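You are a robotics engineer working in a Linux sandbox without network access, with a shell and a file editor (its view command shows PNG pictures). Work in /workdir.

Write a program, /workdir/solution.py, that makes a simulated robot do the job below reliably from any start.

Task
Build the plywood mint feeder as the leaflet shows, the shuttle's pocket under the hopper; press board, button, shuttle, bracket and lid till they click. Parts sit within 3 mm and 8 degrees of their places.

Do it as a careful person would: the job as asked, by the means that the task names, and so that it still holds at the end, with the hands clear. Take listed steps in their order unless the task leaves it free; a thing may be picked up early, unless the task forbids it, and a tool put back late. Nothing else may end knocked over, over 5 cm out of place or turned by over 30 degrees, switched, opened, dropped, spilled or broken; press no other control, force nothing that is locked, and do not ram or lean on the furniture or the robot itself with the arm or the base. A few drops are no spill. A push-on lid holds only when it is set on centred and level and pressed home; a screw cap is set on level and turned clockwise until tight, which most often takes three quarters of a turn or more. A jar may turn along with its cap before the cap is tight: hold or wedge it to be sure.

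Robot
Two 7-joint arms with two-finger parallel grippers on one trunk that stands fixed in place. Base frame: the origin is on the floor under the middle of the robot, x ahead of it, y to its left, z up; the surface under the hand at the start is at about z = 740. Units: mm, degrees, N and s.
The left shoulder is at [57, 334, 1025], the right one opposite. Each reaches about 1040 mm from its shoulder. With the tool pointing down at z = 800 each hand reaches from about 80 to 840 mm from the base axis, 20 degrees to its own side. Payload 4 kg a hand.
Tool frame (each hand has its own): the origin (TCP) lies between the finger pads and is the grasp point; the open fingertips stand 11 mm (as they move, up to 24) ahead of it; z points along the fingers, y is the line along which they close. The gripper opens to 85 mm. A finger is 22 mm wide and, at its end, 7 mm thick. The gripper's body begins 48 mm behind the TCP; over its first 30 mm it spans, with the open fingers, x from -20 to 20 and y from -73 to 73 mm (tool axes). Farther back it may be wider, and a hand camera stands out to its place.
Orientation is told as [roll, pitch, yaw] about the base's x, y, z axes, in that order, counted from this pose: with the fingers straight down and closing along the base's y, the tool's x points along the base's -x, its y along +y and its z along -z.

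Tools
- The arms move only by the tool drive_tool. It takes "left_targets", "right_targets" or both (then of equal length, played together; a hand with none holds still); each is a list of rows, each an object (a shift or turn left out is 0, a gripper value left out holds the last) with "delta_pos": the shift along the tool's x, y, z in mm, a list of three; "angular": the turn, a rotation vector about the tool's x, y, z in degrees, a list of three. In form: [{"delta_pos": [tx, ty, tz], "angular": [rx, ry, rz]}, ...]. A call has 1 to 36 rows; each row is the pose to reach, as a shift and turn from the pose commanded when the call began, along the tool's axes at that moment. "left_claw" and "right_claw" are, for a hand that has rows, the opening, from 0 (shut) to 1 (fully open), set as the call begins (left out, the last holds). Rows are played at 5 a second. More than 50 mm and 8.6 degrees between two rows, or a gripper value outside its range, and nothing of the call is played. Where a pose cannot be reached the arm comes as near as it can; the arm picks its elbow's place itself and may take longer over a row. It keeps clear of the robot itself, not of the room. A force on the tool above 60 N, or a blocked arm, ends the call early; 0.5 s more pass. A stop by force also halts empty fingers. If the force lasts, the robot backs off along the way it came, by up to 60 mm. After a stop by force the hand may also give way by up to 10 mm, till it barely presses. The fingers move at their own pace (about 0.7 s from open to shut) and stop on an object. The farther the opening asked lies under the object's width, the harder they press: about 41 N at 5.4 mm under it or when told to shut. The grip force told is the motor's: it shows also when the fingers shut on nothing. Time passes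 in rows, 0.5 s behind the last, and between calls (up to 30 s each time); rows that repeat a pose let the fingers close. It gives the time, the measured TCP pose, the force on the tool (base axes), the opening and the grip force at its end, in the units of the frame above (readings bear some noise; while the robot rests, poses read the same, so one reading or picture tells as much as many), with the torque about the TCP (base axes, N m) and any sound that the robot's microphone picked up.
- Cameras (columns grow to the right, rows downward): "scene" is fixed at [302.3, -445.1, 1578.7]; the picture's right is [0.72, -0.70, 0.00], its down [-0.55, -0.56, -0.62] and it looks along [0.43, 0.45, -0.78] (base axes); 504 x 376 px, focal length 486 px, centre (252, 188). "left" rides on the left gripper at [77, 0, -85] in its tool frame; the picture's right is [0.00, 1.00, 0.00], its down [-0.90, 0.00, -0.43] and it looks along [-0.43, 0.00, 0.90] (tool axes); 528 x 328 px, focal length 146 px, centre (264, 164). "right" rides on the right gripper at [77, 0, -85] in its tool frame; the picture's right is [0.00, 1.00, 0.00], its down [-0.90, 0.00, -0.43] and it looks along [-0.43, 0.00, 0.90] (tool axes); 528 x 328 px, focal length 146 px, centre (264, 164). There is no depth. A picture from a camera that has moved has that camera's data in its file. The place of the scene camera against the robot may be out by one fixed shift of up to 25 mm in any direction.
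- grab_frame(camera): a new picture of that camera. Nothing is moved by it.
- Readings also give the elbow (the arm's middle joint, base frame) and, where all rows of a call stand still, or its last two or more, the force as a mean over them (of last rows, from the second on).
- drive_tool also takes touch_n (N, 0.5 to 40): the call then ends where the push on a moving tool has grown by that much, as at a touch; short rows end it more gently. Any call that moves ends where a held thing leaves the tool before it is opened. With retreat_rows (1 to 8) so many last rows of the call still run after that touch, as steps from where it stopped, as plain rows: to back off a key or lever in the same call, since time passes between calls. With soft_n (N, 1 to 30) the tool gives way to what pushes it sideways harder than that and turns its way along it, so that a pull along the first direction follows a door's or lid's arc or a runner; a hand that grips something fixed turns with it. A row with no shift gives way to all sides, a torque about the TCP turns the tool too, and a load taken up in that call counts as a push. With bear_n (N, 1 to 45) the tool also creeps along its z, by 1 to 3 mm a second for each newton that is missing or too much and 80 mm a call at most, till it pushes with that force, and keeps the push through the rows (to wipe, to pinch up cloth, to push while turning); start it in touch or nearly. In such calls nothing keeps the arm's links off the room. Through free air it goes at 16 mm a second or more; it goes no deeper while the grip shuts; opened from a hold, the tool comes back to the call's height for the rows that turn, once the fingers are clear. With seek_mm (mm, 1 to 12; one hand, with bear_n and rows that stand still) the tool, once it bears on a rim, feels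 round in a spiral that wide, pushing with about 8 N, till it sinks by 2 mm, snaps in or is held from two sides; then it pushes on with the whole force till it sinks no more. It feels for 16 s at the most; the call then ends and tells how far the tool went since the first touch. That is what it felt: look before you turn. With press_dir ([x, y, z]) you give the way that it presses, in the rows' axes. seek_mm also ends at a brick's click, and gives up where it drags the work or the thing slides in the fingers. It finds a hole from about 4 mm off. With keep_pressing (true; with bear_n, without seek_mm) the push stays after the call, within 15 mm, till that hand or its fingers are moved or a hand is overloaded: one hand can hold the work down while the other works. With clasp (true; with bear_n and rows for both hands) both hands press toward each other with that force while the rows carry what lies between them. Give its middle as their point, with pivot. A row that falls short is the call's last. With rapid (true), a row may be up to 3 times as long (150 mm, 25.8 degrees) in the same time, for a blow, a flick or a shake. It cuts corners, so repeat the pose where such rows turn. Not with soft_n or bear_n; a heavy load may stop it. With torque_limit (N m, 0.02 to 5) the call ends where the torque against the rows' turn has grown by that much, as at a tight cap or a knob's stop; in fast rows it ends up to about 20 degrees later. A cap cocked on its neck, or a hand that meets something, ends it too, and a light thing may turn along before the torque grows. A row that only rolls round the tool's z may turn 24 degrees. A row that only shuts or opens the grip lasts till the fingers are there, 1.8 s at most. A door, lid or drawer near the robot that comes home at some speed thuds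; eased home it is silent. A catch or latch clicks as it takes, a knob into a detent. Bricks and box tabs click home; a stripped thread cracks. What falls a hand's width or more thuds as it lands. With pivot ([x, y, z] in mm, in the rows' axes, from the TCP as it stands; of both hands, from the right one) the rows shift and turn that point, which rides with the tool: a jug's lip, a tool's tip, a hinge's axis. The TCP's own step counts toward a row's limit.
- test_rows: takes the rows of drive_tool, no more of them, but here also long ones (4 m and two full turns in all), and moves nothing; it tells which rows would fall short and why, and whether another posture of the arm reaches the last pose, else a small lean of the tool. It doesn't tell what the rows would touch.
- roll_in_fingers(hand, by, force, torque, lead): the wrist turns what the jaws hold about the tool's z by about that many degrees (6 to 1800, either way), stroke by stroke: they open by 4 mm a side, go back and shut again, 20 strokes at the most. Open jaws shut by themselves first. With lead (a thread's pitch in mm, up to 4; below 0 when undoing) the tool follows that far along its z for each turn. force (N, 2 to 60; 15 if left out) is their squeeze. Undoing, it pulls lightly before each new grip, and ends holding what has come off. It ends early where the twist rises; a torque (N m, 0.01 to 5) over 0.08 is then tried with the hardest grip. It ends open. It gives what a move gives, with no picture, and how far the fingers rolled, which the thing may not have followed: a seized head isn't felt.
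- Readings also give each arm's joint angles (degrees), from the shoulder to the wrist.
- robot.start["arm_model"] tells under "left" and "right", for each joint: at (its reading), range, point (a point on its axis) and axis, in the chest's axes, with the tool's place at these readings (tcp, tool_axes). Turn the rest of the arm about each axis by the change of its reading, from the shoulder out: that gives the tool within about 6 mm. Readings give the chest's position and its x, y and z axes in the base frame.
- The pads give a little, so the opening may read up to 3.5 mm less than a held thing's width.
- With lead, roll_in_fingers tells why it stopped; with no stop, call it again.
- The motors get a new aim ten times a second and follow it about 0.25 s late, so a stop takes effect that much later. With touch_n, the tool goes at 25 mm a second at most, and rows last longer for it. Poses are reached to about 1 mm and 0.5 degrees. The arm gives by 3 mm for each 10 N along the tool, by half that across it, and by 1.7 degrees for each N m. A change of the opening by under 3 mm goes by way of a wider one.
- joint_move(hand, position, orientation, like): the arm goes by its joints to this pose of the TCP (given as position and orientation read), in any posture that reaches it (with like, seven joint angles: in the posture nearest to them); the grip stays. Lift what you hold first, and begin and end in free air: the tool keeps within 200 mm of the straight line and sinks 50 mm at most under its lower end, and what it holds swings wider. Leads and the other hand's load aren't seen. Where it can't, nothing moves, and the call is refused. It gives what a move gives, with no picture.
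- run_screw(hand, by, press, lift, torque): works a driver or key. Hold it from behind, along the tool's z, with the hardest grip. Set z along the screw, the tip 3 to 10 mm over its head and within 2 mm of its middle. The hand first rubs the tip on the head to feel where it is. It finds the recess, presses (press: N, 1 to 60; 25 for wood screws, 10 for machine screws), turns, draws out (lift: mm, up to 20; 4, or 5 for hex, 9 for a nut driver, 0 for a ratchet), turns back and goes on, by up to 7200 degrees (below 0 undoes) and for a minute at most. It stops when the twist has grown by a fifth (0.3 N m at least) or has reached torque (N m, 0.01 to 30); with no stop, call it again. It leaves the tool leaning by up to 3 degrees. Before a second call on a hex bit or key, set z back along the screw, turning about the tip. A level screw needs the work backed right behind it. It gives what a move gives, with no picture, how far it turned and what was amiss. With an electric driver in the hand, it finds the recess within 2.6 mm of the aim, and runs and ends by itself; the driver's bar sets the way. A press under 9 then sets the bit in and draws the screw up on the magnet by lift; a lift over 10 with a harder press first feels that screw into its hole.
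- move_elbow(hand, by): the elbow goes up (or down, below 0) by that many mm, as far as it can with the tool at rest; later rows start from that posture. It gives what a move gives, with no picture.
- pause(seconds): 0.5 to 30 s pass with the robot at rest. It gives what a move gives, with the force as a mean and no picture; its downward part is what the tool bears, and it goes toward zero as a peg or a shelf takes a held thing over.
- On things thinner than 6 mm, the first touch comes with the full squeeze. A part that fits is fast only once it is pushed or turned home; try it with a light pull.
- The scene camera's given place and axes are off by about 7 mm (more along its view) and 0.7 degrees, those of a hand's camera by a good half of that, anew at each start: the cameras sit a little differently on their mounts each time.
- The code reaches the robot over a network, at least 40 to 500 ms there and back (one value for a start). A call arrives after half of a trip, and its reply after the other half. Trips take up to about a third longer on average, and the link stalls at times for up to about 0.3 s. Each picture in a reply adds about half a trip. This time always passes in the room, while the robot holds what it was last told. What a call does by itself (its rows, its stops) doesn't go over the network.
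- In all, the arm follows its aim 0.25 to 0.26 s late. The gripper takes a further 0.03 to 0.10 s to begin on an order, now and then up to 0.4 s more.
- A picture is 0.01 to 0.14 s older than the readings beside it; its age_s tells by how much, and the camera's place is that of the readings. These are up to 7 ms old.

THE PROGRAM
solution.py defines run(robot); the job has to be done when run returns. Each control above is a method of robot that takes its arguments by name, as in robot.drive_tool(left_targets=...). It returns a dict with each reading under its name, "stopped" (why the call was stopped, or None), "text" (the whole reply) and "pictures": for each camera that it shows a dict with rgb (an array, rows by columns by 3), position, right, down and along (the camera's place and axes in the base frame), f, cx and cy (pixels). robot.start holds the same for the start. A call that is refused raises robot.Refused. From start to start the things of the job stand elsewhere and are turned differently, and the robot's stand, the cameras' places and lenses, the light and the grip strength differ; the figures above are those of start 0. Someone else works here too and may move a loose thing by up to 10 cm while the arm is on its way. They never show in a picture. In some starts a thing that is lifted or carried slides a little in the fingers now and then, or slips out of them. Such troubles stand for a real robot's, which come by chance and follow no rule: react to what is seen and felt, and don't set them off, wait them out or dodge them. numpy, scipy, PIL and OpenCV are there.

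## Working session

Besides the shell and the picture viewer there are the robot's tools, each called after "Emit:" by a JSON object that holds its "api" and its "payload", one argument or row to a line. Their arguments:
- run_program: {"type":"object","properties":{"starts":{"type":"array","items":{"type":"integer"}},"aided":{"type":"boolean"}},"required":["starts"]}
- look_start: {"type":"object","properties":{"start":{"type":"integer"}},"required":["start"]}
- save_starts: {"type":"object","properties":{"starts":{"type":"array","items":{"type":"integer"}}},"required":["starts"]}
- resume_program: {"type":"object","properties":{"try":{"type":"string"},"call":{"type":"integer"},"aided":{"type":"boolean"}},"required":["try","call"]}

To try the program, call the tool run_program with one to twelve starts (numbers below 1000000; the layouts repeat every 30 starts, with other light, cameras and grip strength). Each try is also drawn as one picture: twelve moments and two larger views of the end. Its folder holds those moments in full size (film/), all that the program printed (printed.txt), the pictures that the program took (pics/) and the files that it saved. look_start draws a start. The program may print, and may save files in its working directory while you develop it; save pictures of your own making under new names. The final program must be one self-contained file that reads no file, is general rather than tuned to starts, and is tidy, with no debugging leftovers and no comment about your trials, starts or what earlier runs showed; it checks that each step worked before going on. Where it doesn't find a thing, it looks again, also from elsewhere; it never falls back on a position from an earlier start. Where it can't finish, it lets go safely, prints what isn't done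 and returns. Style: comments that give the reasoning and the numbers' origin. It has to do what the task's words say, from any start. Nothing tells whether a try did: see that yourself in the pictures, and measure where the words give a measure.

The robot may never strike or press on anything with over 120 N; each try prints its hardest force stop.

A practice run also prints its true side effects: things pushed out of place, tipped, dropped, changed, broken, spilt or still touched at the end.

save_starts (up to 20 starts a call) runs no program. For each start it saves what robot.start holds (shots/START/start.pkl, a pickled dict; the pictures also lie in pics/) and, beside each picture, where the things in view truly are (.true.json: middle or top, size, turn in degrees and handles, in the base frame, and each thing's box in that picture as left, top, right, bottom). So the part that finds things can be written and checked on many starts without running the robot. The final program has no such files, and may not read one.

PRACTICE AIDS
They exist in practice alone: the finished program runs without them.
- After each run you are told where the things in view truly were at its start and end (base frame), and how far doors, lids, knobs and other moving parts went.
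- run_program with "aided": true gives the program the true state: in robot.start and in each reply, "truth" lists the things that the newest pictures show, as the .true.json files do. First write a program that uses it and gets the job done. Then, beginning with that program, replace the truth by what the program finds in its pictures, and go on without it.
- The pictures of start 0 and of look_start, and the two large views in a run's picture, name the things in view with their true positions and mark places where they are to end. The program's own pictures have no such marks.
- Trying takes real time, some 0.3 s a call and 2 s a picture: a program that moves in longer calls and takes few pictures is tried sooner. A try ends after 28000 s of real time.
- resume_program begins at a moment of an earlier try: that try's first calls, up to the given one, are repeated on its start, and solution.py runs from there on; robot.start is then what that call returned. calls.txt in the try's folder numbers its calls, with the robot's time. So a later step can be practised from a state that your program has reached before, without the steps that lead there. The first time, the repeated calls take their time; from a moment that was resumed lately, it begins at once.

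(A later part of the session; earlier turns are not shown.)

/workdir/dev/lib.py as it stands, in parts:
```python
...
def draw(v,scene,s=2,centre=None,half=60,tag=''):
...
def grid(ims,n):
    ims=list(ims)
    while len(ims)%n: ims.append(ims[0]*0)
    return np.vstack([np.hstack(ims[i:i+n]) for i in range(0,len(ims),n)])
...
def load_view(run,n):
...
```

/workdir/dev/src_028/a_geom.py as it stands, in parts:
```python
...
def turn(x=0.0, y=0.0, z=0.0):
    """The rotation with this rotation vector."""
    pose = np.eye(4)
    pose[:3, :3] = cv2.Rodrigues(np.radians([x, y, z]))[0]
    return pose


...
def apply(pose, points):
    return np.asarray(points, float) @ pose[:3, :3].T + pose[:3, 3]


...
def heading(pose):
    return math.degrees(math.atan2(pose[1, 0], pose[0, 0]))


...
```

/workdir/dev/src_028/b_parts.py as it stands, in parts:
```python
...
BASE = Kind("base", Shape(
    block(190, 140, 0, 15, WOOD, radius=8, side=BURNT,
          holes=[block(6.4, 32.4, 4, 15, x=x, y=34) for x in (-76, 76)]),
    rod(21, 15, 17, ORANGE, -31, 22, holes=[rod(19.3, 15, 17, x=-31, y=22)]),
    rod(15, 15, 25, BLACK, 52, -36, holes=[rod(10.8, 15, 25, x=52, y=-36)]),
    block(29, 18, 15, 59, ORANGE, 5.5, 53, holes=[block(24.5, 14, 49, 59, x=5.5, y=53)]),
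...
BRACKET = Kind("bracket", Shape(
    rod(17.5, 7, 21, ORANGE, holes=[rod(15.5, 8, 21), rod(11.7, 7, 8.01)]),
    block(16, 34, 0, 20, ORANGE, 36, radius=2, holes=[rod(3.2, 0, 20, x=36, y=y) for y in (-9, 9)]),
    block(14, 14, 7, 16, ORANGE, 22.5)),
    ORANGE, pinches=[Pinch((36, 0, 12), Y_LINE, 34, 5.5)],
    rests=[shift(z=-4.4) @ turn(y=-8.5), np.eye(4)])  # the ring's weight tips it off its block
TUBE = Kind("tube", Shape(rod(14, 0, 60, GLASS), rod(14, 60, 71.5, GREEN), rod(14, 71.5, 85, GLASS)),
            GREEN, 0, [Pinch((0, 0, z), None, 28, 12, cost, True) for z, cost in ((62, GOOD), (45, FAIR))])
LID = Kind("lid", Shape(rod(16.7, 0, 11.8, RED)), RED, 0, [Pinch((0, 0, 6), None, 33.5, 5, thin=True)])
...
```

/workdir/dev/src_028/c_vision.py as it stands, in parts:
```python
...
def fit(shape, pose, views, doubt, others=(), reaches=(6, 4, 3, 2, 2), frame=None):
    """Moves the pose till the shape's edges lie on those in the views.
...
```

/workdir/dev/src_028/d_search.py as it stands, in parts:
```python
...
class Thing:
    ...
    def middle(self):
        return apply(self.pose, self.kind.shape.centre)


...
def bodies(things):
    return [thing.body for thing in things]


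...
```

```bash
cd /workdir; cat dev/lib.py; cat src/c_vision.py
```

```text
import pickle,json,time,os,sys,glob
def _src(parts):
    s=''.join(open(f'/workdir/src/{p}.py').read() for p in parts)
    return s
exec(_src(sorted(os.path.basename(f)[:-3] for f in glob.glob('/workdir/src/?_*.py'))))
np.set_printoptions(precision=2,suppress=True,linewidth=200)
def load(run):
    lens={'left':Lens(),'right':Lens()}; out=[]
    for l in pickle.load(open(f'/workdir/runs/{run}/log.pkl','rb')):
        if l['cam']=='scene' or l['tag'].startswith('hand'): continue
        T=np.eye(4); T[:3,3],T[:3,:3]=l['pose']
        v=View(l['pic'],lens[l['cam']],T,l['open']); v.tag=l['tag']; v.side=l['cam']; v.truth=l['truth']; v.raw=l['pic']['rgb']; out.append(v)
    return out
def draw(v,scene,s=2,centre=None,half=60,tag=''):
    im=cv2.resize(np.clip(v.rgb[:,:,::-1],0,255).astype('u1'),None,fx=s,fy=s,interpolation=cv2.INTER_CUBIC).copy()
    for i,(sh,T) in enumerate(scene):
        P,a,off,cl=v.edges(sh,T,scene[:i]+scene[i+1:],2)
        for p,o,c in zip(v.project(P),off,cl): cv2.circle(im,tuple(((p+.5)*s).astype(int)),0,(255,255,0) if c*np.exp(-o*o)>.4 else (255,0,255),-1)
    if centre is not None:
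        c=(np.clip(v.project(np.array(centre)),0,v.size)*s).astype(int); b=int(half*s); im=cv2.copyMakeBorder(im,b,b,b,b,0)[c[1]:c[1]+2*b,c[0]:c[0]+2*b]
    im=np.ascontiguousarray(im); cv2.putText(im,tag or getattr(v,'tag',''),(3,12),0,0.45,(0,255,255),1)
    return im
def grid(ims,n):
    ims=list(ims)
    while len(ims)%n: ims.append(ims[0]*0)
    return np.vstack([np.hstack(ims[i:i+n]) for i in range(0,len(ims),n)])
NAMES={'feeder base':BASE,'micro servo':SERVO,'catch cup':CUP,'feeder wall':WALL,'feeder deck':DECK,'hopper tube':TUBE,'feeder controller board':BOARD,'feed button':BUTTON,'mint shuttle':SHUTTLE,'hopper bracket':BRACKET,'hopper lid':LID,'feeder leaflet':LEAFLET}
def truth_pose(t,sign=-1):
    k=NAMES[t['name']]
    return shift(*t['centre'])@turn(z=t['yaw'])@turn(y=sign*t['tilt'])@shift(*-k.shape.centre)
KINDS={k.name:k for k in(LEAFLET,BASE,DECK,WALL,RACK,BOARD,STAND,CUP,TUBE,SHUTTLE,BRACKET,BUTTON,LID,SERVO,PAD)}
def load_view(run,n):
    d=pickle.load(open(glob.glob(f'/workdir/runs/{run}/v{n:03d}_*.pkl')[0],'rb'))
    v=View.__new__(View); v.lens=Lens(); v.lens.error=d['error']; v.tool=d['tool']; v.stated=d['stated']; v.blinds=[s.corners for s in hand_shape(int(np.clip(d['opening'],0,85))).solids]
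    v.focal,v.middle=d['focal'],d['middle']; v.rgb=np.float32(d['rgb']); v.size=np.array(v.rgb.shape[1::-1]); v.claims={}
    v.things=[]
    for name,pose,seat in d['things']:
        t=Thing(KINDS[name]); t.pose,t.seat,t.lost=pose,seat,False; v.things.append(t)
    v.truth=d['truth']; v.poses=d['poses']; v.tag=f'{run}:{n}'; v.d=d
    return v
def dummy_arms(s=0):
    class R: pass
    r=R(); r.start=pickle.load(open(f'/workdir/shots/{s}/start.pkl','rb')); return [Arm(r,s,collections.Counter()) for s in ('left','right')]
AREA=(MAP_X>285)&(MAP_X<1010)&(np.abs(MAP_Y)<600)
def last_view(run): return int(sorted(glob.glob(f'/workdir/runs/{run}/v*.pkl'))[-1].split('/v')[-1][:3])
def top_map(things,path='/tmp/a.png',extra=()):
    h=height_map(things); im=cv2.applyColorMap(np.uint8(np.clip((h-TABLE)*2+(h>TABLE+.5)*60,0,255)),cv2.COLORMAP_TURBO)[::-1,::-1]
    im=cv2.resize(im,None,fx=2,fy=2,interpolation=0)
    for t in things: cv2.putText(im,t.kind.name[:7],(int((760-t.middle[1])/2),int((1160-t.middle[0])/2)),0,.35,(255,255,255),1)
    return im


# ---------------------------------------------------------------------------
# Pictures
# ---------------------------------------------------------------------------

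# The colours below are measured in pictures that were scaled to give the mat the first of them.
TYPICAL = np.array([(105, 125, 90), (180, 148, 89), (65, 50, 32), (165, 82, 26), (180, 52, 39),
                    (205, 202, 172), (42, 56, 110), (34, 84, 36), (45, 43, 33), (160, 155, 128),
                    (62, 61, 52), (140, 158, 123), (25, 25, 22)], float)  # of a face that looks up

# For each material, in light and in shade: the mean, spread and correlations of colour_features.
COLOUR_CLOUDS = (
    (MAT, (-0.15, -0.29, 4.78), (0.02, 0.03, 0.14), (0.22, 0.09, 0.19)),
    (WOOD, (0.18, -0.46, 4.98), (0.03, 0.04, 0.15), (-0.49, -0.25, 0.31)),
    (WOOD, (0.20, -0.47, 4.44), (0.04, 0.05, 0.19), (-0.44, -0.02, 0.07)),
    (BURNT, (0.21, -0.31, 4.18), (0.04, 0.06, 0.19), (-0.30, -0.09, 0.15)),
    (BURNT, (0.15, -0.41, 3.72), (0.14, 0.19, 0.33), (-0.61, -0.49, 0.27)),
    (ORANGE, (0.63, -0.90, 4.28), (0.10, 0.21, 0.33), (-0.75, -0.69, 0.56)),
    (RED, (1.03, -0.23, 4.46), (0.19, 0.06, 0.24), (-0.63, -0.62, 0.67)),
    (WHITE, (0.01, -0.16, 5.29), (0.03, 0.03, 0.16), (-0.22, -0.02, 0.20)),
    (BLUE, (-0.20, 0.46, 4.23), (0.12, 0.28, 0.33), (-0.84, 0.60, -0.47)),
    (GREEN, (-0.69, -0.64, 3.79), (0.25, 0.16, 0.42), (0.91, 0.70, 0.75)),
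    (BLACK, (0.04, -0.19, 3.97), (0.06, 0.07, 0.50), (-0.08, -0.05, 0.30)),
    (STEEL, (0.03, -0.17, 4.95), (0.05, 0.06, 0.43), (-0.48, -0.15, 0.51)),
    (GREY, (0.02, -0.12, 4.21), (0.03, 0.03, 0.18), (0.06, 0.01, 0.22)),
    (GLASS, (-0.11, -0.22, 4.63), (0.03, 0.04, 0.16), (0.40, 0.12, 0.20)),
)

# Gloss and shade make one material look like another; that counts for so much.
ALIKE = np.eye(HAND + 1, dtype=np.float32)
ALIKE[WOOD, BURNT] = ALIKE[BLACK, BURNT] = ALIKE[BURNT, GREY] = ALIKE[STEEL, GREY] = 0.5
ALIKE[BURNT, WOOD] = ALIKE[BLACK, STEEL] = ALIKE[WHITE, STEEL] = ALIKE[GREY, BLACK] = 0.7
ALIKE[BURNT, BLACK] = ALIKE[BLACK, GREY] = ALIKE[STEEL, WHITE] = 1.0
ALIKE[MAT, GLASS] = ALIKE[GLASS, MAT] = ALIKE[STEEL, BLACK] = 0.3


def colour_features(rgb):
    """Redness, blueness and brightness, as logarithms; the 12 tames the grain of dark pixels."""
    red, green, blue = np.moveaxis(np.log(rgb + 12.0), -1, 0)
    return np.stack([red - green, blue - green, (red + green + blue) / 3], -1)


def material_shares(rgb):
    """For each colour, how likely each material is."""
    features = colour_features(rgb).reshape(-1, 3).astype(np.float32)
    odds = np.zeros((HAND + 1, len(features)), np.float32)
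    for material, mean, spread, (a, b, c) in COLOUR_CLOUDS:
        cloud = np.outer(spread, spread) * [[1, a, b], [a, 1, c], [b, c, 1]]
        root = np.linalg.cholesky(np.linalg.inv(cloud)).astype(np.float32)
        far = (((features - np.float32(mean)) @ root) ** 2).sum(1)
        odds[material] += np.prod(np.diag(root)) * (1 + far / 8) ** -5.5  # Student's t, 8 degrees
    odds /= odds.sum(0) + 0.1  # the rest is for colours that nothing of the kit has
    return (ALIKE @ odds).reshape(len(ALIKE), *rgb.shape[:-1])


class Lens:
    """What is learnt about one hand's camera: the error of its mount and its colour of the mat."""

    def __init__(self):
        self.error = np.eye(4)
        self.mat = None


def picture_pose(picture):
    pose = shift(*picture["position"])
    u, _, v = np.linalg.svd(np.c_[picture["right"], picture["down"], picture["along"]])
    pose[:3, :3] = u @ v
    return pose


class View:
    """One picture of a hand's camera, in colours that are evened out by those of the mat."""

    def __init__(self, picture, lens, tool, opening, load=()):
        """`load` has the corners of a held thing that is only in the way, in the tool's frame."""
        self.lens, self.tool, self.stated = lens, tool, picture_pose(picture)
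        self.blinds = [solid.corners for solid in hand_shape(round(np.clip(opening, 0, 85))).solids] + list(load)
        self.focal, self.middle = picture["f"], np.array([picture["cx"], picture["cy"]]) - 0.5
        rgb = np.asarray(picture["rgb"], np.float32)
        self.size = np.array(rgb.shape[1::-1])
        self.rgb = rgb * np.float32(TYPICAL[MAT] / self.mat_colour(rgb))
        self.claims = {}

    def mat_colour(self, rgb):
        """The first picture is taken from high up, where the mat fills the middle of the view."""
        rows, columns = rgb.shape[:2]
        if self.lens.mat is None:
            middle = rgb[rows // 5:rows // 2, columns // 4:-columns // 4]
            self.lens.mat = np.median(middle.reshape(-1, 3), 0)
        sample = rgb[::4, ::4].reshape(-1, 3)
        off = np.abs(colour_features(sample) - colour_features(self.lens.mat))
        mat = sample[(off < (0.07, 0.1, 0.5)).all(1)]
        return np.median(mat, 0) if len(mat) > len(sample) // 20 else self.lens.mat

    @property
    def pose(self):
        return self.stated @ self.lens.error

    def project(self, points):
        """Pixels; what lies behind the camera comes out far outside the picture."""
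        local = apply(inv(self.pose), points)
        pixels = local[..., :2] / np.maximum(local[..., 2:], 1) * self.focal + self.middle
        return np.where(local[..., 2:] > 1, pixels, -1e4)

    def rays(self, pixels):
        local = np.c_[(pixels - self.middle) / self.focal, np.ones(len(pixels))]
        return unit(local) @ self.pose[:3, :3].T

    def cast(self, scene, pixels):
        return cast(scene, self.pose[:3, 3], self.rays(pixels))

    def scale(self, point):
        """Pixels for each mm at that point."""
        return self.focal / max(apply(inv(self.pose), point)[2], 20)

    def sample(self, image, pixels):
        pixels = np.float32(pixels)
        return cv2.remap(image, pixels[..., 0], pixels[..., 1], cv2.INTER_LINEAR)

    def render(self, scene):
        """Material and list index of what each pixel should show, in blocks of 2 x 2 pixels."""
        grid = np.stack(np.meshgrid(*[np.arange(0.5, n, 2) for n in self.size]), -1)
        _, _, material, owner = self.cast(scene, grid.reshape(-1, 2))
        return [cv2.resize(np.int16(image).reshape(grid.shape[:2]), tuple(self.size),
                           interpolation=cv2.INTER_NEAREST) for image in (material, owner)]

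    def clear(self):
        """1 where the camera's own hand is not in the way. The links are only roughly known."""
        mask = np.ones(self.size[::-1], np.uint8)
        for index, corners in enumerate(self.blinds):
            pixels = self.project(apply(self.tool, corners))
            if pixels.min() > -1e4:
                outline = cv2.convexHull(np.int32(np.round(pixels)))
                cv2.fillConvexPoly(mask, outline, 0)
                cv2.polylines(mask, [outline], True, 0, 3 if index < 4 else 9)
        mask[:4] = mask[-4:] = mask[:, :4] = mask[:, -4:] = 0
        return mask

    def shows(self, points):
        pixels = np.clip(np.round(self.project(points)), 0, self.size - 1).astype(int)
        return self.clear[pixels[..., 1], pixels[..., 0]] > 0

    def shares(self):
        return material_shares(self.rgb)

    def unclaimed(self, things):
        """1 where the picture shows something else than the hand and these things."""
        mask = self.clear.copy()
        for thing in things:
            key = (thing.kind.name, thing.pose.tobytes())
            if key not in self.claims:
                material, owner = self.render([thing.body])
                agrees = np.take_along_axis(self.shares, material[None], 0)[0] > 0.4
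                claim = (owner == 0) & (agrees | (thing.kind is LEAFLET))  # it pictures every part
                self.claims[key] = cv2.dilate(np.uint8(claim), np.ones((3, 3), np.uint8)) > 0
            mask[self.claims[key]] = 0
        return np.float32(mask)

    def expected_edges(self, shape, pose, others, spacing):
        """Points along the shape's edges that should show, each with the direction across the edge
        in the picture and the step in colour that is expected there."""
        edges, eye = shape.edges, apply(inv(pose), self.pose[:3, 3])
        facing = np.einsum("ij,ikj->ki", eye - edges[:, :2].mean(1), edges[:, 2:]) > 0
        sharp = (edges[:, 2] * edges[:, 3]).sum(1) < SMOOTH
        ends = apply(pose, edges[(facing[0] != facing[1]) | (sharp & facing[0]), :2])
        ends = ends[apply(inv(self.pose), ends)[..., 2].min(1) > 5]
        along = np.diff(self.project(ends), axis=1)[:, 0]
        lengths = np.minimum(np.linalg.norm(along, axis=1), 600) + 1e-6
        marks = np.arange(spacing / 2, lengths.sum(), spacing)
        which = np.searchsorted(np.cumsum(lengths), marks)
        back = (np.cumsum(lengths)[which] - marks) / lengths[which]
        points = ends[which, 1] + back[:, None] * (ends[which, 0] - ends[which, 1])
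        keep = self.shows(points)
        points, across = points[keep], unit(along[which][keep])[:, ::-1] * (-1, 1)
        # An edge counts if it is in front, and is the strongest within 1.5 pixels.
        beside = self.project(points) + np.array([-1.5, -0.2, 0.2, 1.5])[:, None, None] * across
        far, normal, material, owner = self.cast([(shape, pose), *others], beside.reshape(-1, 2))
        far, material, owner = far.reshape(4, -1), material.reshape(4, -1), owner.reshape(4, -1)
        normal = normal.reshape(4, -1, 3)
        same = (material[1:] == material[:-1]) & ((normal[1:] * normal[:-1]).sum(2) > SMOOTH)
        steps = np.diff(TYPICAL[material] * (0.65 + 0.35 * np.clip(normal[..., 2:], 0, 1)), axis=0)
        size = np.linalg.norm(steps, axis=2) * ~same
        distance = np.linalg.norm(points - self.pose[:3, 3], axis=1)
        own = np.where(owner[1:3] == 0, far[1:3], np.inf).min(0)
        keep = (np.abs(own - distance) < 2.5 + distance / self.focal) & (far[1:3].min(0) > own - 2) \
            & (size[1] > 14) & (same[::2] | (size[::2] + 20 < 0.9 * size[1])).all(0)
        return points[keep], across[keep], steps[1, keep]

    def edges(self, shape, pose, others, reach):
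        """The expected edge points with how far off, in pixels, and how clear each is in the picture."""
        spacing = np.clip(self.scale(apply(pose, shape.centre)) * shape.radius / 25, 1, 4)
        points, across, step = self.expected_edges(shape, pose, others, spacing)
        if not len(points):
            return points, across, np.zeros(0), np.zeros(0)
        places = np.arange(-reach - 1.5, reach + 1.51, 0.5)
        lines = self.project(points)[:, None] + places[:, None] * across[:, None]
        along = across[:, None, ::-1] * (1, -1)
        profile = sum(self.sample(self.rgb, lines + side * along) for side in (-0.7, 0, 0.7)) / 3
        rise, places = profile[:, 4:] - profile[:, :-4], places[2:-2]
        size = np.linalg.norm(rise, axis=2)
        peak = (size[:, 1:-1] >= size[:, :-2]) & (size[:, 1:-1] > size[:, 2:])
        fitting = (rise * unit(step)[:, None]).sum(2)[:, 1:-1] > 0.3 * size[:, 1:-1]
        # A step much stronger than the expected one is no better a match for that.
        strength = np.minimum(size[:, 1:-1] / np.clip(0.4 * np.linalg.norm(step, axis=1), 16, 45)[:, None], 1.5)
        merit = peak * fitting * strength * np.exp(-0.8 * (places[1:-1] / reach) ** 2)
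        rows, best = np.arange(len(points)), merit.argmax(1)
        before, at, after = (size[rows, best + k] for k in range(3))
        off = places[best + 1] + 0.25 * np.clip((before - after) / np.minimum(before - 2 * at + after, -1e-6), -1, 1)
        clarity = np.clip(1.5 * (peak * fitting * strength)[rows, best] - 0.3, 0, 1)
        return points, across, off, clarity


SMOOTH = 0.68  # faces that differ by under 47 degrees show no edge between them


def edge_equations(view, shape, pose, others, reach, frame):
    """Least squares for one view. The unknowns are the shift and turn of the shape in that frame, and
    those of the camera on its mount."""
    points, across, off, clarity = view.edges(shape, pose, others, reach)
    local = apply(inv(view.pose), points)
    # How a pixel moves across its edge as the point moves in the camera's frame.
    rate = np.c_[across, -(across * local[:, :2]).sum(1) / local[:, 2]] * view.focal / local[:, 2:]
    moved, lever = rate @ view.pose[:3, :3].T @ frame[:3, :3], apply(inv(frame), points)
    slope = np.c_[moved, np.radians(np.cross(lever, moved)), -rate, -np.radians(np.cross(local, rate))]
    # Neighbouring points share their errors: a view is worth 60 points of 0.3 pixels at most.
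    weight = clarity / (1 + (off / max(0.4, reach / 3)) ** 2) / 0.3 ** 2 * 60 / (60 + len(off))
    return slope.T @ (slope * weight[:, None]), slope.T @ (weight * off)


def centred(shape, pose):
    """The robot's axes, at the shape's centre."""
    return shift(*apply(pose, shape.centre))


def nudged(pose, change, frame):
    return frame @ twist(change) @ inv(frame) @ pose


def fit(shape, pose, views, doubt, others=(), reaches=(6, 4, 3, 2, 2), frame=None):
    """Moves the pose till the shape's edges lie on those in the views.

    `doubt` is how far the given pose may be out, in shifts along and turns about the frame's axes.
    Each round looks for the edges within its reach, in pixels.
    """
    frame = centred(shape, pose) if frame is None else frame
    trust, change = np.maximum(doubt, 1e-3) ** -2.0, np.zeros(6)
    for reach in reaches:
        system, pull, now = np.diag(trust), -trust * change, nudged(pose, change, frame)
        for view in views:
            matrix, vector = edge_equations(view, shape, now, others, reach, frame @ shift(*change[:3]))
            system, pull = system + matrix[:6, :6], pull + vector[:6]
        change += np.linalg.solve(system, pull)
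    return nudged(pose, change, frame)


def calibrate(things, doubts, views, reaches):
    """Fits the things and the mounts of the cameras together. A mount may be out by some 5 mm and
    0.4 degrees; that shows because the views look at the same things from many sides."""
    lenses = list(dict.fromkeys(view.lens for view in views))
    trust = np.maximum(np.concatenate([*doubts, *[(5, 5, 5, 0.4, 0.4, 0.4)] * len(lenses)]), 1e-3) ** -2.0
    firsts, count = [thing.pose for thing in things], len(things)
    change = np.array([np.zeros(6)] * count + [np.r_[each.error[:3, 3], rotvec(each.error)] for each in lenses])
    for reach in reaches:
        system, pull = np.diag(trust), -trust * change.ravel()
        for (k, thing), view in itertools.product(enumerate(things), views):
            others = [other.body for other in things if other is not thing]
            matrix, vector = edge_equations(view, *thing.body, others, reach, centred(*thing.body))
            rows = np.r_[6 * k + np.arange(6), 6 * (count + lenses.index(view.lens)) + np.arange(6)]
            system[np.ix_(rows, rows)] += matrix
            pull[rows] += vector
        change += np.linalg.solve(system, pull).reshape(-1, 6)
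        for thing, first, six in zip(things, firsts, change):
            thing.pose = nudged(first, six, centred(thing.kind.shape, first))
        for lens, six in zip(lenses, change[count:]):
            lens.error = twist(six)


def pixels_round(view, shape, pose, margin):
    """Some 50 by 50 clear pixels in the box round the shape, widened by that share, and the area of each."""
    corners = view.project(apply(pose, shape.corners))
    spare = margin * np.ptp(np.clip(corners, 0, view.size), axis=0).max()
    low, high = (np.int32(np.clip(end, 0, view.size - 1)) for end in (corners.min(0) - spare, corners.max(0) + spare))
    step = max(1, int((high - low).max() + 1) // 50)
    pixels = np.mgrid[low[0]:high[0] + 1:step, low[1]:high[1] + 1:step].reshape(2, -1).T
    return pixels[view.clear[pixels[:, 1], pixels[:, 0]] > 0], step ** 2


def match(shape, pose, views, others=()):
    """How well the views bear the pose out, from 0 to 1: by the edges found in their places and by
    the colours between them."""
    found = count = alike = area = 0.0
    for view in views:
        _, _, off, clarity = view.edges(shape, pose, others, 2)
        found, count = found + (clarity * np.exp(-off ** 2)).sum(), count + len(off)
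        pixels, each = pixels_round(view, shape, pose, 0)
        _, _, material, owner = view.cast([(shape, pose), *others], pixels)
        own = owner == 0
        shares = material_shares(view.rgb[pixels[own, 1], pixels[own, 0]])
        alike += shares[material[own], np.arange(own.sum())].sum() * each
        area += own.sum() * each
    return found / (count + 5), alike / (area + 5)


def coverage(shape, pose, colour, views, others):
    """The share that the shape accounts for of what has its colour round it and is nothing else."""
    own = stray = 0.0
    for view in views:
        pixels, each = pixels_round(view, shape, pose, 0.5)
        _, _, material, owner = view.cast([(shape, pose), *others], pixels)
        shares = view.shares[:, pixels[:, 1], pixels[:, 0]]
        beyond = np.maximum(0, shares[colour] - shares[material, np.arange(len(pixels))])
        own, stray = own + shares[colour, owner == 0].sum() * each, stray + beyond[owner != 0].sum() * each
    return (own + 1) / (own + stray + 1)
```

```bash
cd /workdir; cat > dev/lt.py <<'E'
exec(open('/workdir/dev/lib.py').read())
import re
rows=[]; ims=[]
for d in sorted(glob.glob('/workdir/runs/02[5-8]_*')):
    run=os.path.basename(d); txt=open(d+'/log.txt').read()
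    for m in re.finditer(r'grip hover lid.*\n\(v(\d+)\)(.*\n.*\n.*\n.*\n)',txt):
        if 'settled' not in m.group(2): continue
        v=load_view(run,int(m.group(1)))
        T={t['name']:t for t in v.truth}
        if 'hopper tube' not in T or 'hopper lid' not in T: continue
        lid=[t for t in v.things if t.kind is LID][0]; tube=[t for t in v.things if t.kind is TUBE][0]
        br=[t for t in v.things if t.kind is BRACKET][0]; base=[t for t in v.things if t.kind is BASE][0]
        bp=fit(BASE.shape,base.pose,[v],(3,3,0,0,0,2),bodies([t for t in v.things if t is not base]))
        aim=apply(bp@br.seat,(0,0,0))[:2]
        true=(np.array(T['hopper tube']['centre'])-T['hopper lid']['centre'])[:2]
        old=aim-lid.middle[:2]
        tp=fit(TUBE.shape,bp@tube.seat,[v],(1.5,1.5,0,0,0,0),bodies([t for t in v.things if t is not tube]),(3,2,2))
        tp2=fit(TUBE.shape,bp@tube.seat,[v],(1.5,1.5,0,1,1,0),bodies([t for t in v.things if t is not tube]),(3,2,2))
        lp=fit(LID.shape,lid.pose,[v],(1.5,1.5,0,0,0,0),bodies([t for t in v.things if t is not lid]),(3,2,2))
        R=turn(z=-heading(v.tool))[:2,:2]
        e=[R@(x-true) for x in (old,tp[:2,3]-lid.middle[:2],tp[:2,3]-lp[:2,3],apply(tp2,(0,0,42))[:2]-lp[:2,3])]
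        et=[R@(x-T['hopper tube']['centre'][:2]) for x in (aim,tp[:2,3])]; el=[R@(x-T['hopper lid']['centre'][:2]) for x in (lid.middle[:2],lp[:2,3])]
        rows.append(np.r_[np.ravel(e),np.ravel(et),np.ravel(el)])
        print(run[:3],run[9:],'POP' if 'pop' in m.group(2) else '   ',np.round(rows[-1],1),T['hopper tube']['tilt'])
        if len(ims)<12: ims.append(draw(v,[(TUBE.shape,tp),(LID.shape,lp)],4,lid.middle-(0,0,15),45,run))
rows=np.array(rows); print('mean',rows.mean(0)); print('sd  ',rows.std(0))
cv2.imwrite('/tmp/a.png',grid(ims,4))
E
OMP_NUM_THREADS=1 python3 dev/lt.py
```

```text
025 30     [ 0.3  0.4  0.4 -0.   0.2  0.2  0.2 -0.  -0.3  0.3 -0.3 -0.1 -0.7 -0.1 -0.5 -0.4] 0
025 31     [ 0.6 -0.1 -0.5 -0.   0.1 -0.1 -0.9 -0.4  0.4  0.1 -0.6  0.2 -0.2  0.2 -0.7  0.3] 0
025 32     [ 0.9 -0.3 -0.1 -0.4 -0.1 -0.6 -0.  -0.9  1.  -0.3 -0.  -0.4  0.1  0.1  0.1  0.2] 0
025 33     [-0.2  0.   0.2  0.1 -0.1 -0.5 -0.  -0.5 -0.4 -0.2  0.  -0.2 -0.1 -0.3  0.1  0.4] 0
025 35     [ 0.6  0.9  0.2  1.3  0.3  0.9 -0.1  0.5  0.7  0.4  0.3  0.7  0.1 -0.5  0.  -0.2] 0
025 37     [ 0.7  0.4 -2.6  0.3 -2.8  0.9 -1.8  0.2  0.9  0.5 -2.4  0.4  0.1  0.1  0.4 -0.5] 0
025 39     [-0.1 -0.3  0.1 -0.8  0.4 -0.8  0.6 -0.7  0.5  0.1  0.6 -0.4  0.5  0.4  0.2  0.4] 0
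025 41     [ 0.8 -0.8  0.1 -0.4 -0.1 -0.8 -0.2 -0.2  0.8 -0.8 -0.  -0.3 -0.1  0.1  0.1  0.5] 0
025 43     [-1.1 -0.2 -1.2  0.4 -1.2 -0.2 -1.8  0.  -0.3 -0.  -0.4  0.5  0.8  0.1  0.8  0.7] 0
025 45     [ 0.7  0.7 -0.1 -0.   0.9  0.2  0.8  0.3  0.1  0.9 -0.7  0.1 -0.7  0.1 -1.6 -0.1] 0
025 47     [ 0.3  1.8  0.1  0.5  0.4  0.6  0.5  0.5  1.3  1.5  1.1  0.2  1.  -0.3  0.7 -0.4] 0
025 49     [ 0.2 -0.5 -0.  -0.5 -0.1 -0.1 -0.1 -0.1  0.1 -1.  -0.1 -1.  -0.1 -0.5 -0.  -1. ] 0
026 32     [-0.4 -0.3 -0.8 -0.6 -0.6 -0.3 -0.7 -0.4  0.   0.2 -0.3 -0.1  0.5  0.5  0.3  0.2] 0
026 34     [ 2.1 -0.4 -2.2  0.9 -2.7  1.2 -2.   0.6  1.6 -0.4 -2.7  0.8 -0.5 -0.  -0.  -0.4] 0
026 36 POP [ 0.6 -0.1  0.6 -0.7 -0.5 -0.3 -0.8 -0.3 -0.3  0.4 -0.3 -0.2 -0.9  0.5  0.2  0.1] 0
026 36     [ 0.6  0.3 -0.2 -0.1 -0.1  0.2 -0.1  0.   1.   0.3  0.2 -0.1  0.4 -0.   0.3 -0.3] 0
026 38     [ 0.2 -0.3 -0.5 -1.2  0.1 -1.  -0.3 -0.7 -0.3  0.1 -0.9 -0.8 -0.5  0.4 -1.   0.2] 0
026 40     [-0.7  0.7 -0.8  0.9 -0.6  0.8 -0.7  0.8 -0.4  0.  -0.5  0.3  0.3 -0.7  0.1 -0.5] 0
026 42     [ 1.2  1.4 -0.3  0.8 -0.3  0.2 -1.   0.3  0.5  1.7 -1.   1.  -0.7  0.3 -0.7  0.8] 0
026 45     [-0.4  0.3 -0.6 -0.  -0.5 -0.7 -1.1 -0.8 -1.   0.2 -1.2 -0.2 -0.7 -0.2 -0.7  0.5] 0
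026 46     [ 0.   0.5 -2.4  3.3 -2.1  2.7 -2.   2.  -0.1  1.  -2.6  3.8 -0.2  0.5 -0.5  1. ] 0
026 48     [-0.6  0.2  0.3  0.1  0.7  0.3  0.8  0.7 -0.6  0.1  0.3 -0.1 -0.1 -0.2 -0.4 -0.4] 0
026 61     [-0.5  0.9 -0.3  0.6 -0.7  0.4 -1.   0.3 -0.   1.1  0.2  0.8  0.4  0.3  0.9  0.5] 0
026 63     [-0.1 -0.2 -0.  -0.5 -0.1 -0.7 -0.2 -0.9 -0.2 -0.3 -0.2 -0.6 -0.1 -0.  -0.1  0.1] 0
027 44     [-0.1  0.5 -0.5  0.5 -0.6  0.9 -0.8  0.8  0.1 -0.  -0.3 -0.   0.2 -0.5  0.3 -0.9] 0
027 46     [-0.2  0.8 -0.5  1.4 -0.9  0.7 -1.2  0.4 -0.5  0.8 -0.8  1.4 -0.3 -0.   0.1  0.7] 0
027 60     [-0.1  0.4 -0.   0.7 -0.2 -0.3 -0.3 -0.2 -0.3  0.5 -0.2  0.8 -0.2  0.1 -0.1  1.1] 0
027 61     [-0.2 -0.  -0.7 -0.  -0.7  0.2 -1.6  0.4  0.  -0.5 -0.4 -0.5  0.3 -0.5  0.3 -0.6] 0
027 62     [ 1.3  0.9  0.8  0.4  0.8 -0.  -0.2 -0.4  0.6  1.1  0.1  0.6 -0.6  0.2 -0.7  0.7] 0
027 64 POP [ 0.6 -2.  -3.2 -0.9 -3.2 -0.7 -2.9 -0.5  0.9 -2.1 -2.8 -1.   0.4 -0.1  0.4 -0.3] 0
027 64     [ 0.9  0.7 -1.  -0.4  0.1 -0.3 -0.5 -0.3  1.3  0.8 -0.5 -0.3  0.4  0.  -0.6 -0.1] 0
027 66     [-0.5  0.8 -0.5  0.3 -1.   0.5 -1.3  0.5  0.1  0.3  0.1 -0.2  0.6 -0.5  1.  -0.6] 0
028 31     [ 0.9 -0.  -0.1 -0.2 -0.1 -0.  -0.6  0.4  0.5  0.2 -0.5 -0.  -0.4  0.2 -0.4 -0. ] 0
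028 65     [ 0.   0.7  0.2  0.7  0.2 -0.1 -0.5  0.  -0.7  1.  -0.5  1.  -0.7  0.3 -0.8  1.1] 0
028 67     [ 0.5  0.3 -2.8 -0.2 -2.6 -0.4 -2.5 -0.1  0.7  0.3 -2.6 -0.1  0.2  0.  -0.   0.3] 0
028 68     [ 0.3  0.  -0.2 -0.4  0.  -0.6 -0.3 -0.4  0.2  0.  -0.3 -0.4 -0.1 -0.  -0.3  0.2] 0
028 69     [-0.7  0.5 -1.1  0.3 -0.6  0.2 -0.6  0.4 -0.6  0.8 -1.   0.6  0.1  0.4 -0.4  0.5] 0
028 70     [ 0.4  0.3  1.1 -0.2  0.5 -0.2  0.4  0.1 -0.4 -0.3  0.3 -0.8 -0.8 -0.6 -0.3 -0.5] 0
028 71 POP [ 1.1  1.3  0.4  0.9  0.3  0.6  0.1  0.6  1.2  1.   0.5  0.6  0.1 -0.3  0.2 -0. ] 0
028 71     [ 0.8  1.1  0.1  0.5 -0.1  0.5 -0.2  0.5  0.7  0.7  0.   0.1 -0.1 -0.4  0.2 -0.4] 0
028 72     [ 0.7  0.2  0.6  0.1  0.7 -0.4  0.8 -0.4  0.1  0.1 -0.   0.  -0.6 -0.  -0.7  0.5] 0
028 73 POP [-0.5 -1.3 -0.9 -0.6 -0.9 -0.2 -1.7 -0.3  0.3 -1.  -0.  -0.4  0.9  0.3  0.9 -0.2] 0
028 73     [ 0.  -1.4 -0.5 -0.3 -0.3  0.3 -1.2  0.4  0.7 -2.   0.1 -0.9  0.7 -0.6  0.5 -1.2] 0
028 74     [ 0.4 -0.7 -0.1 -1.   0.4 -0.9 -0.  -1.   0.2 -0.4 -0.2 -0.8 -0.2  0.3 -0.7  0.1] 0
028 76     [-0.5 -0.7 -0.1  0.7 -0.4  0.4 -1.8  0.1 -0.7 -0.4 -0.3  1.1 -0.2  0.3  0.   0.6] 0
028 91     [ 0.4 -0.5  0.5  0.1 -0.2  0.2 -1.   0.  -0.5 -0.8 -0.3 -0.2 -0.9 -0.4 -0.1 -0.5] 0
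mean [ 0.25  0.15 -0.41  0.14 -0.4   0.07 -0.65  0.03  0.19  0.13 -0.47  0.11 -0.05 -0.03 -0.07  0.05]
sd   [0.63 0.74 0.92 0.76 0.94 0.67 0.87 0.55 0.62 0.77 0.87 0.8  0.48 0.32 0.54 0.55]
```

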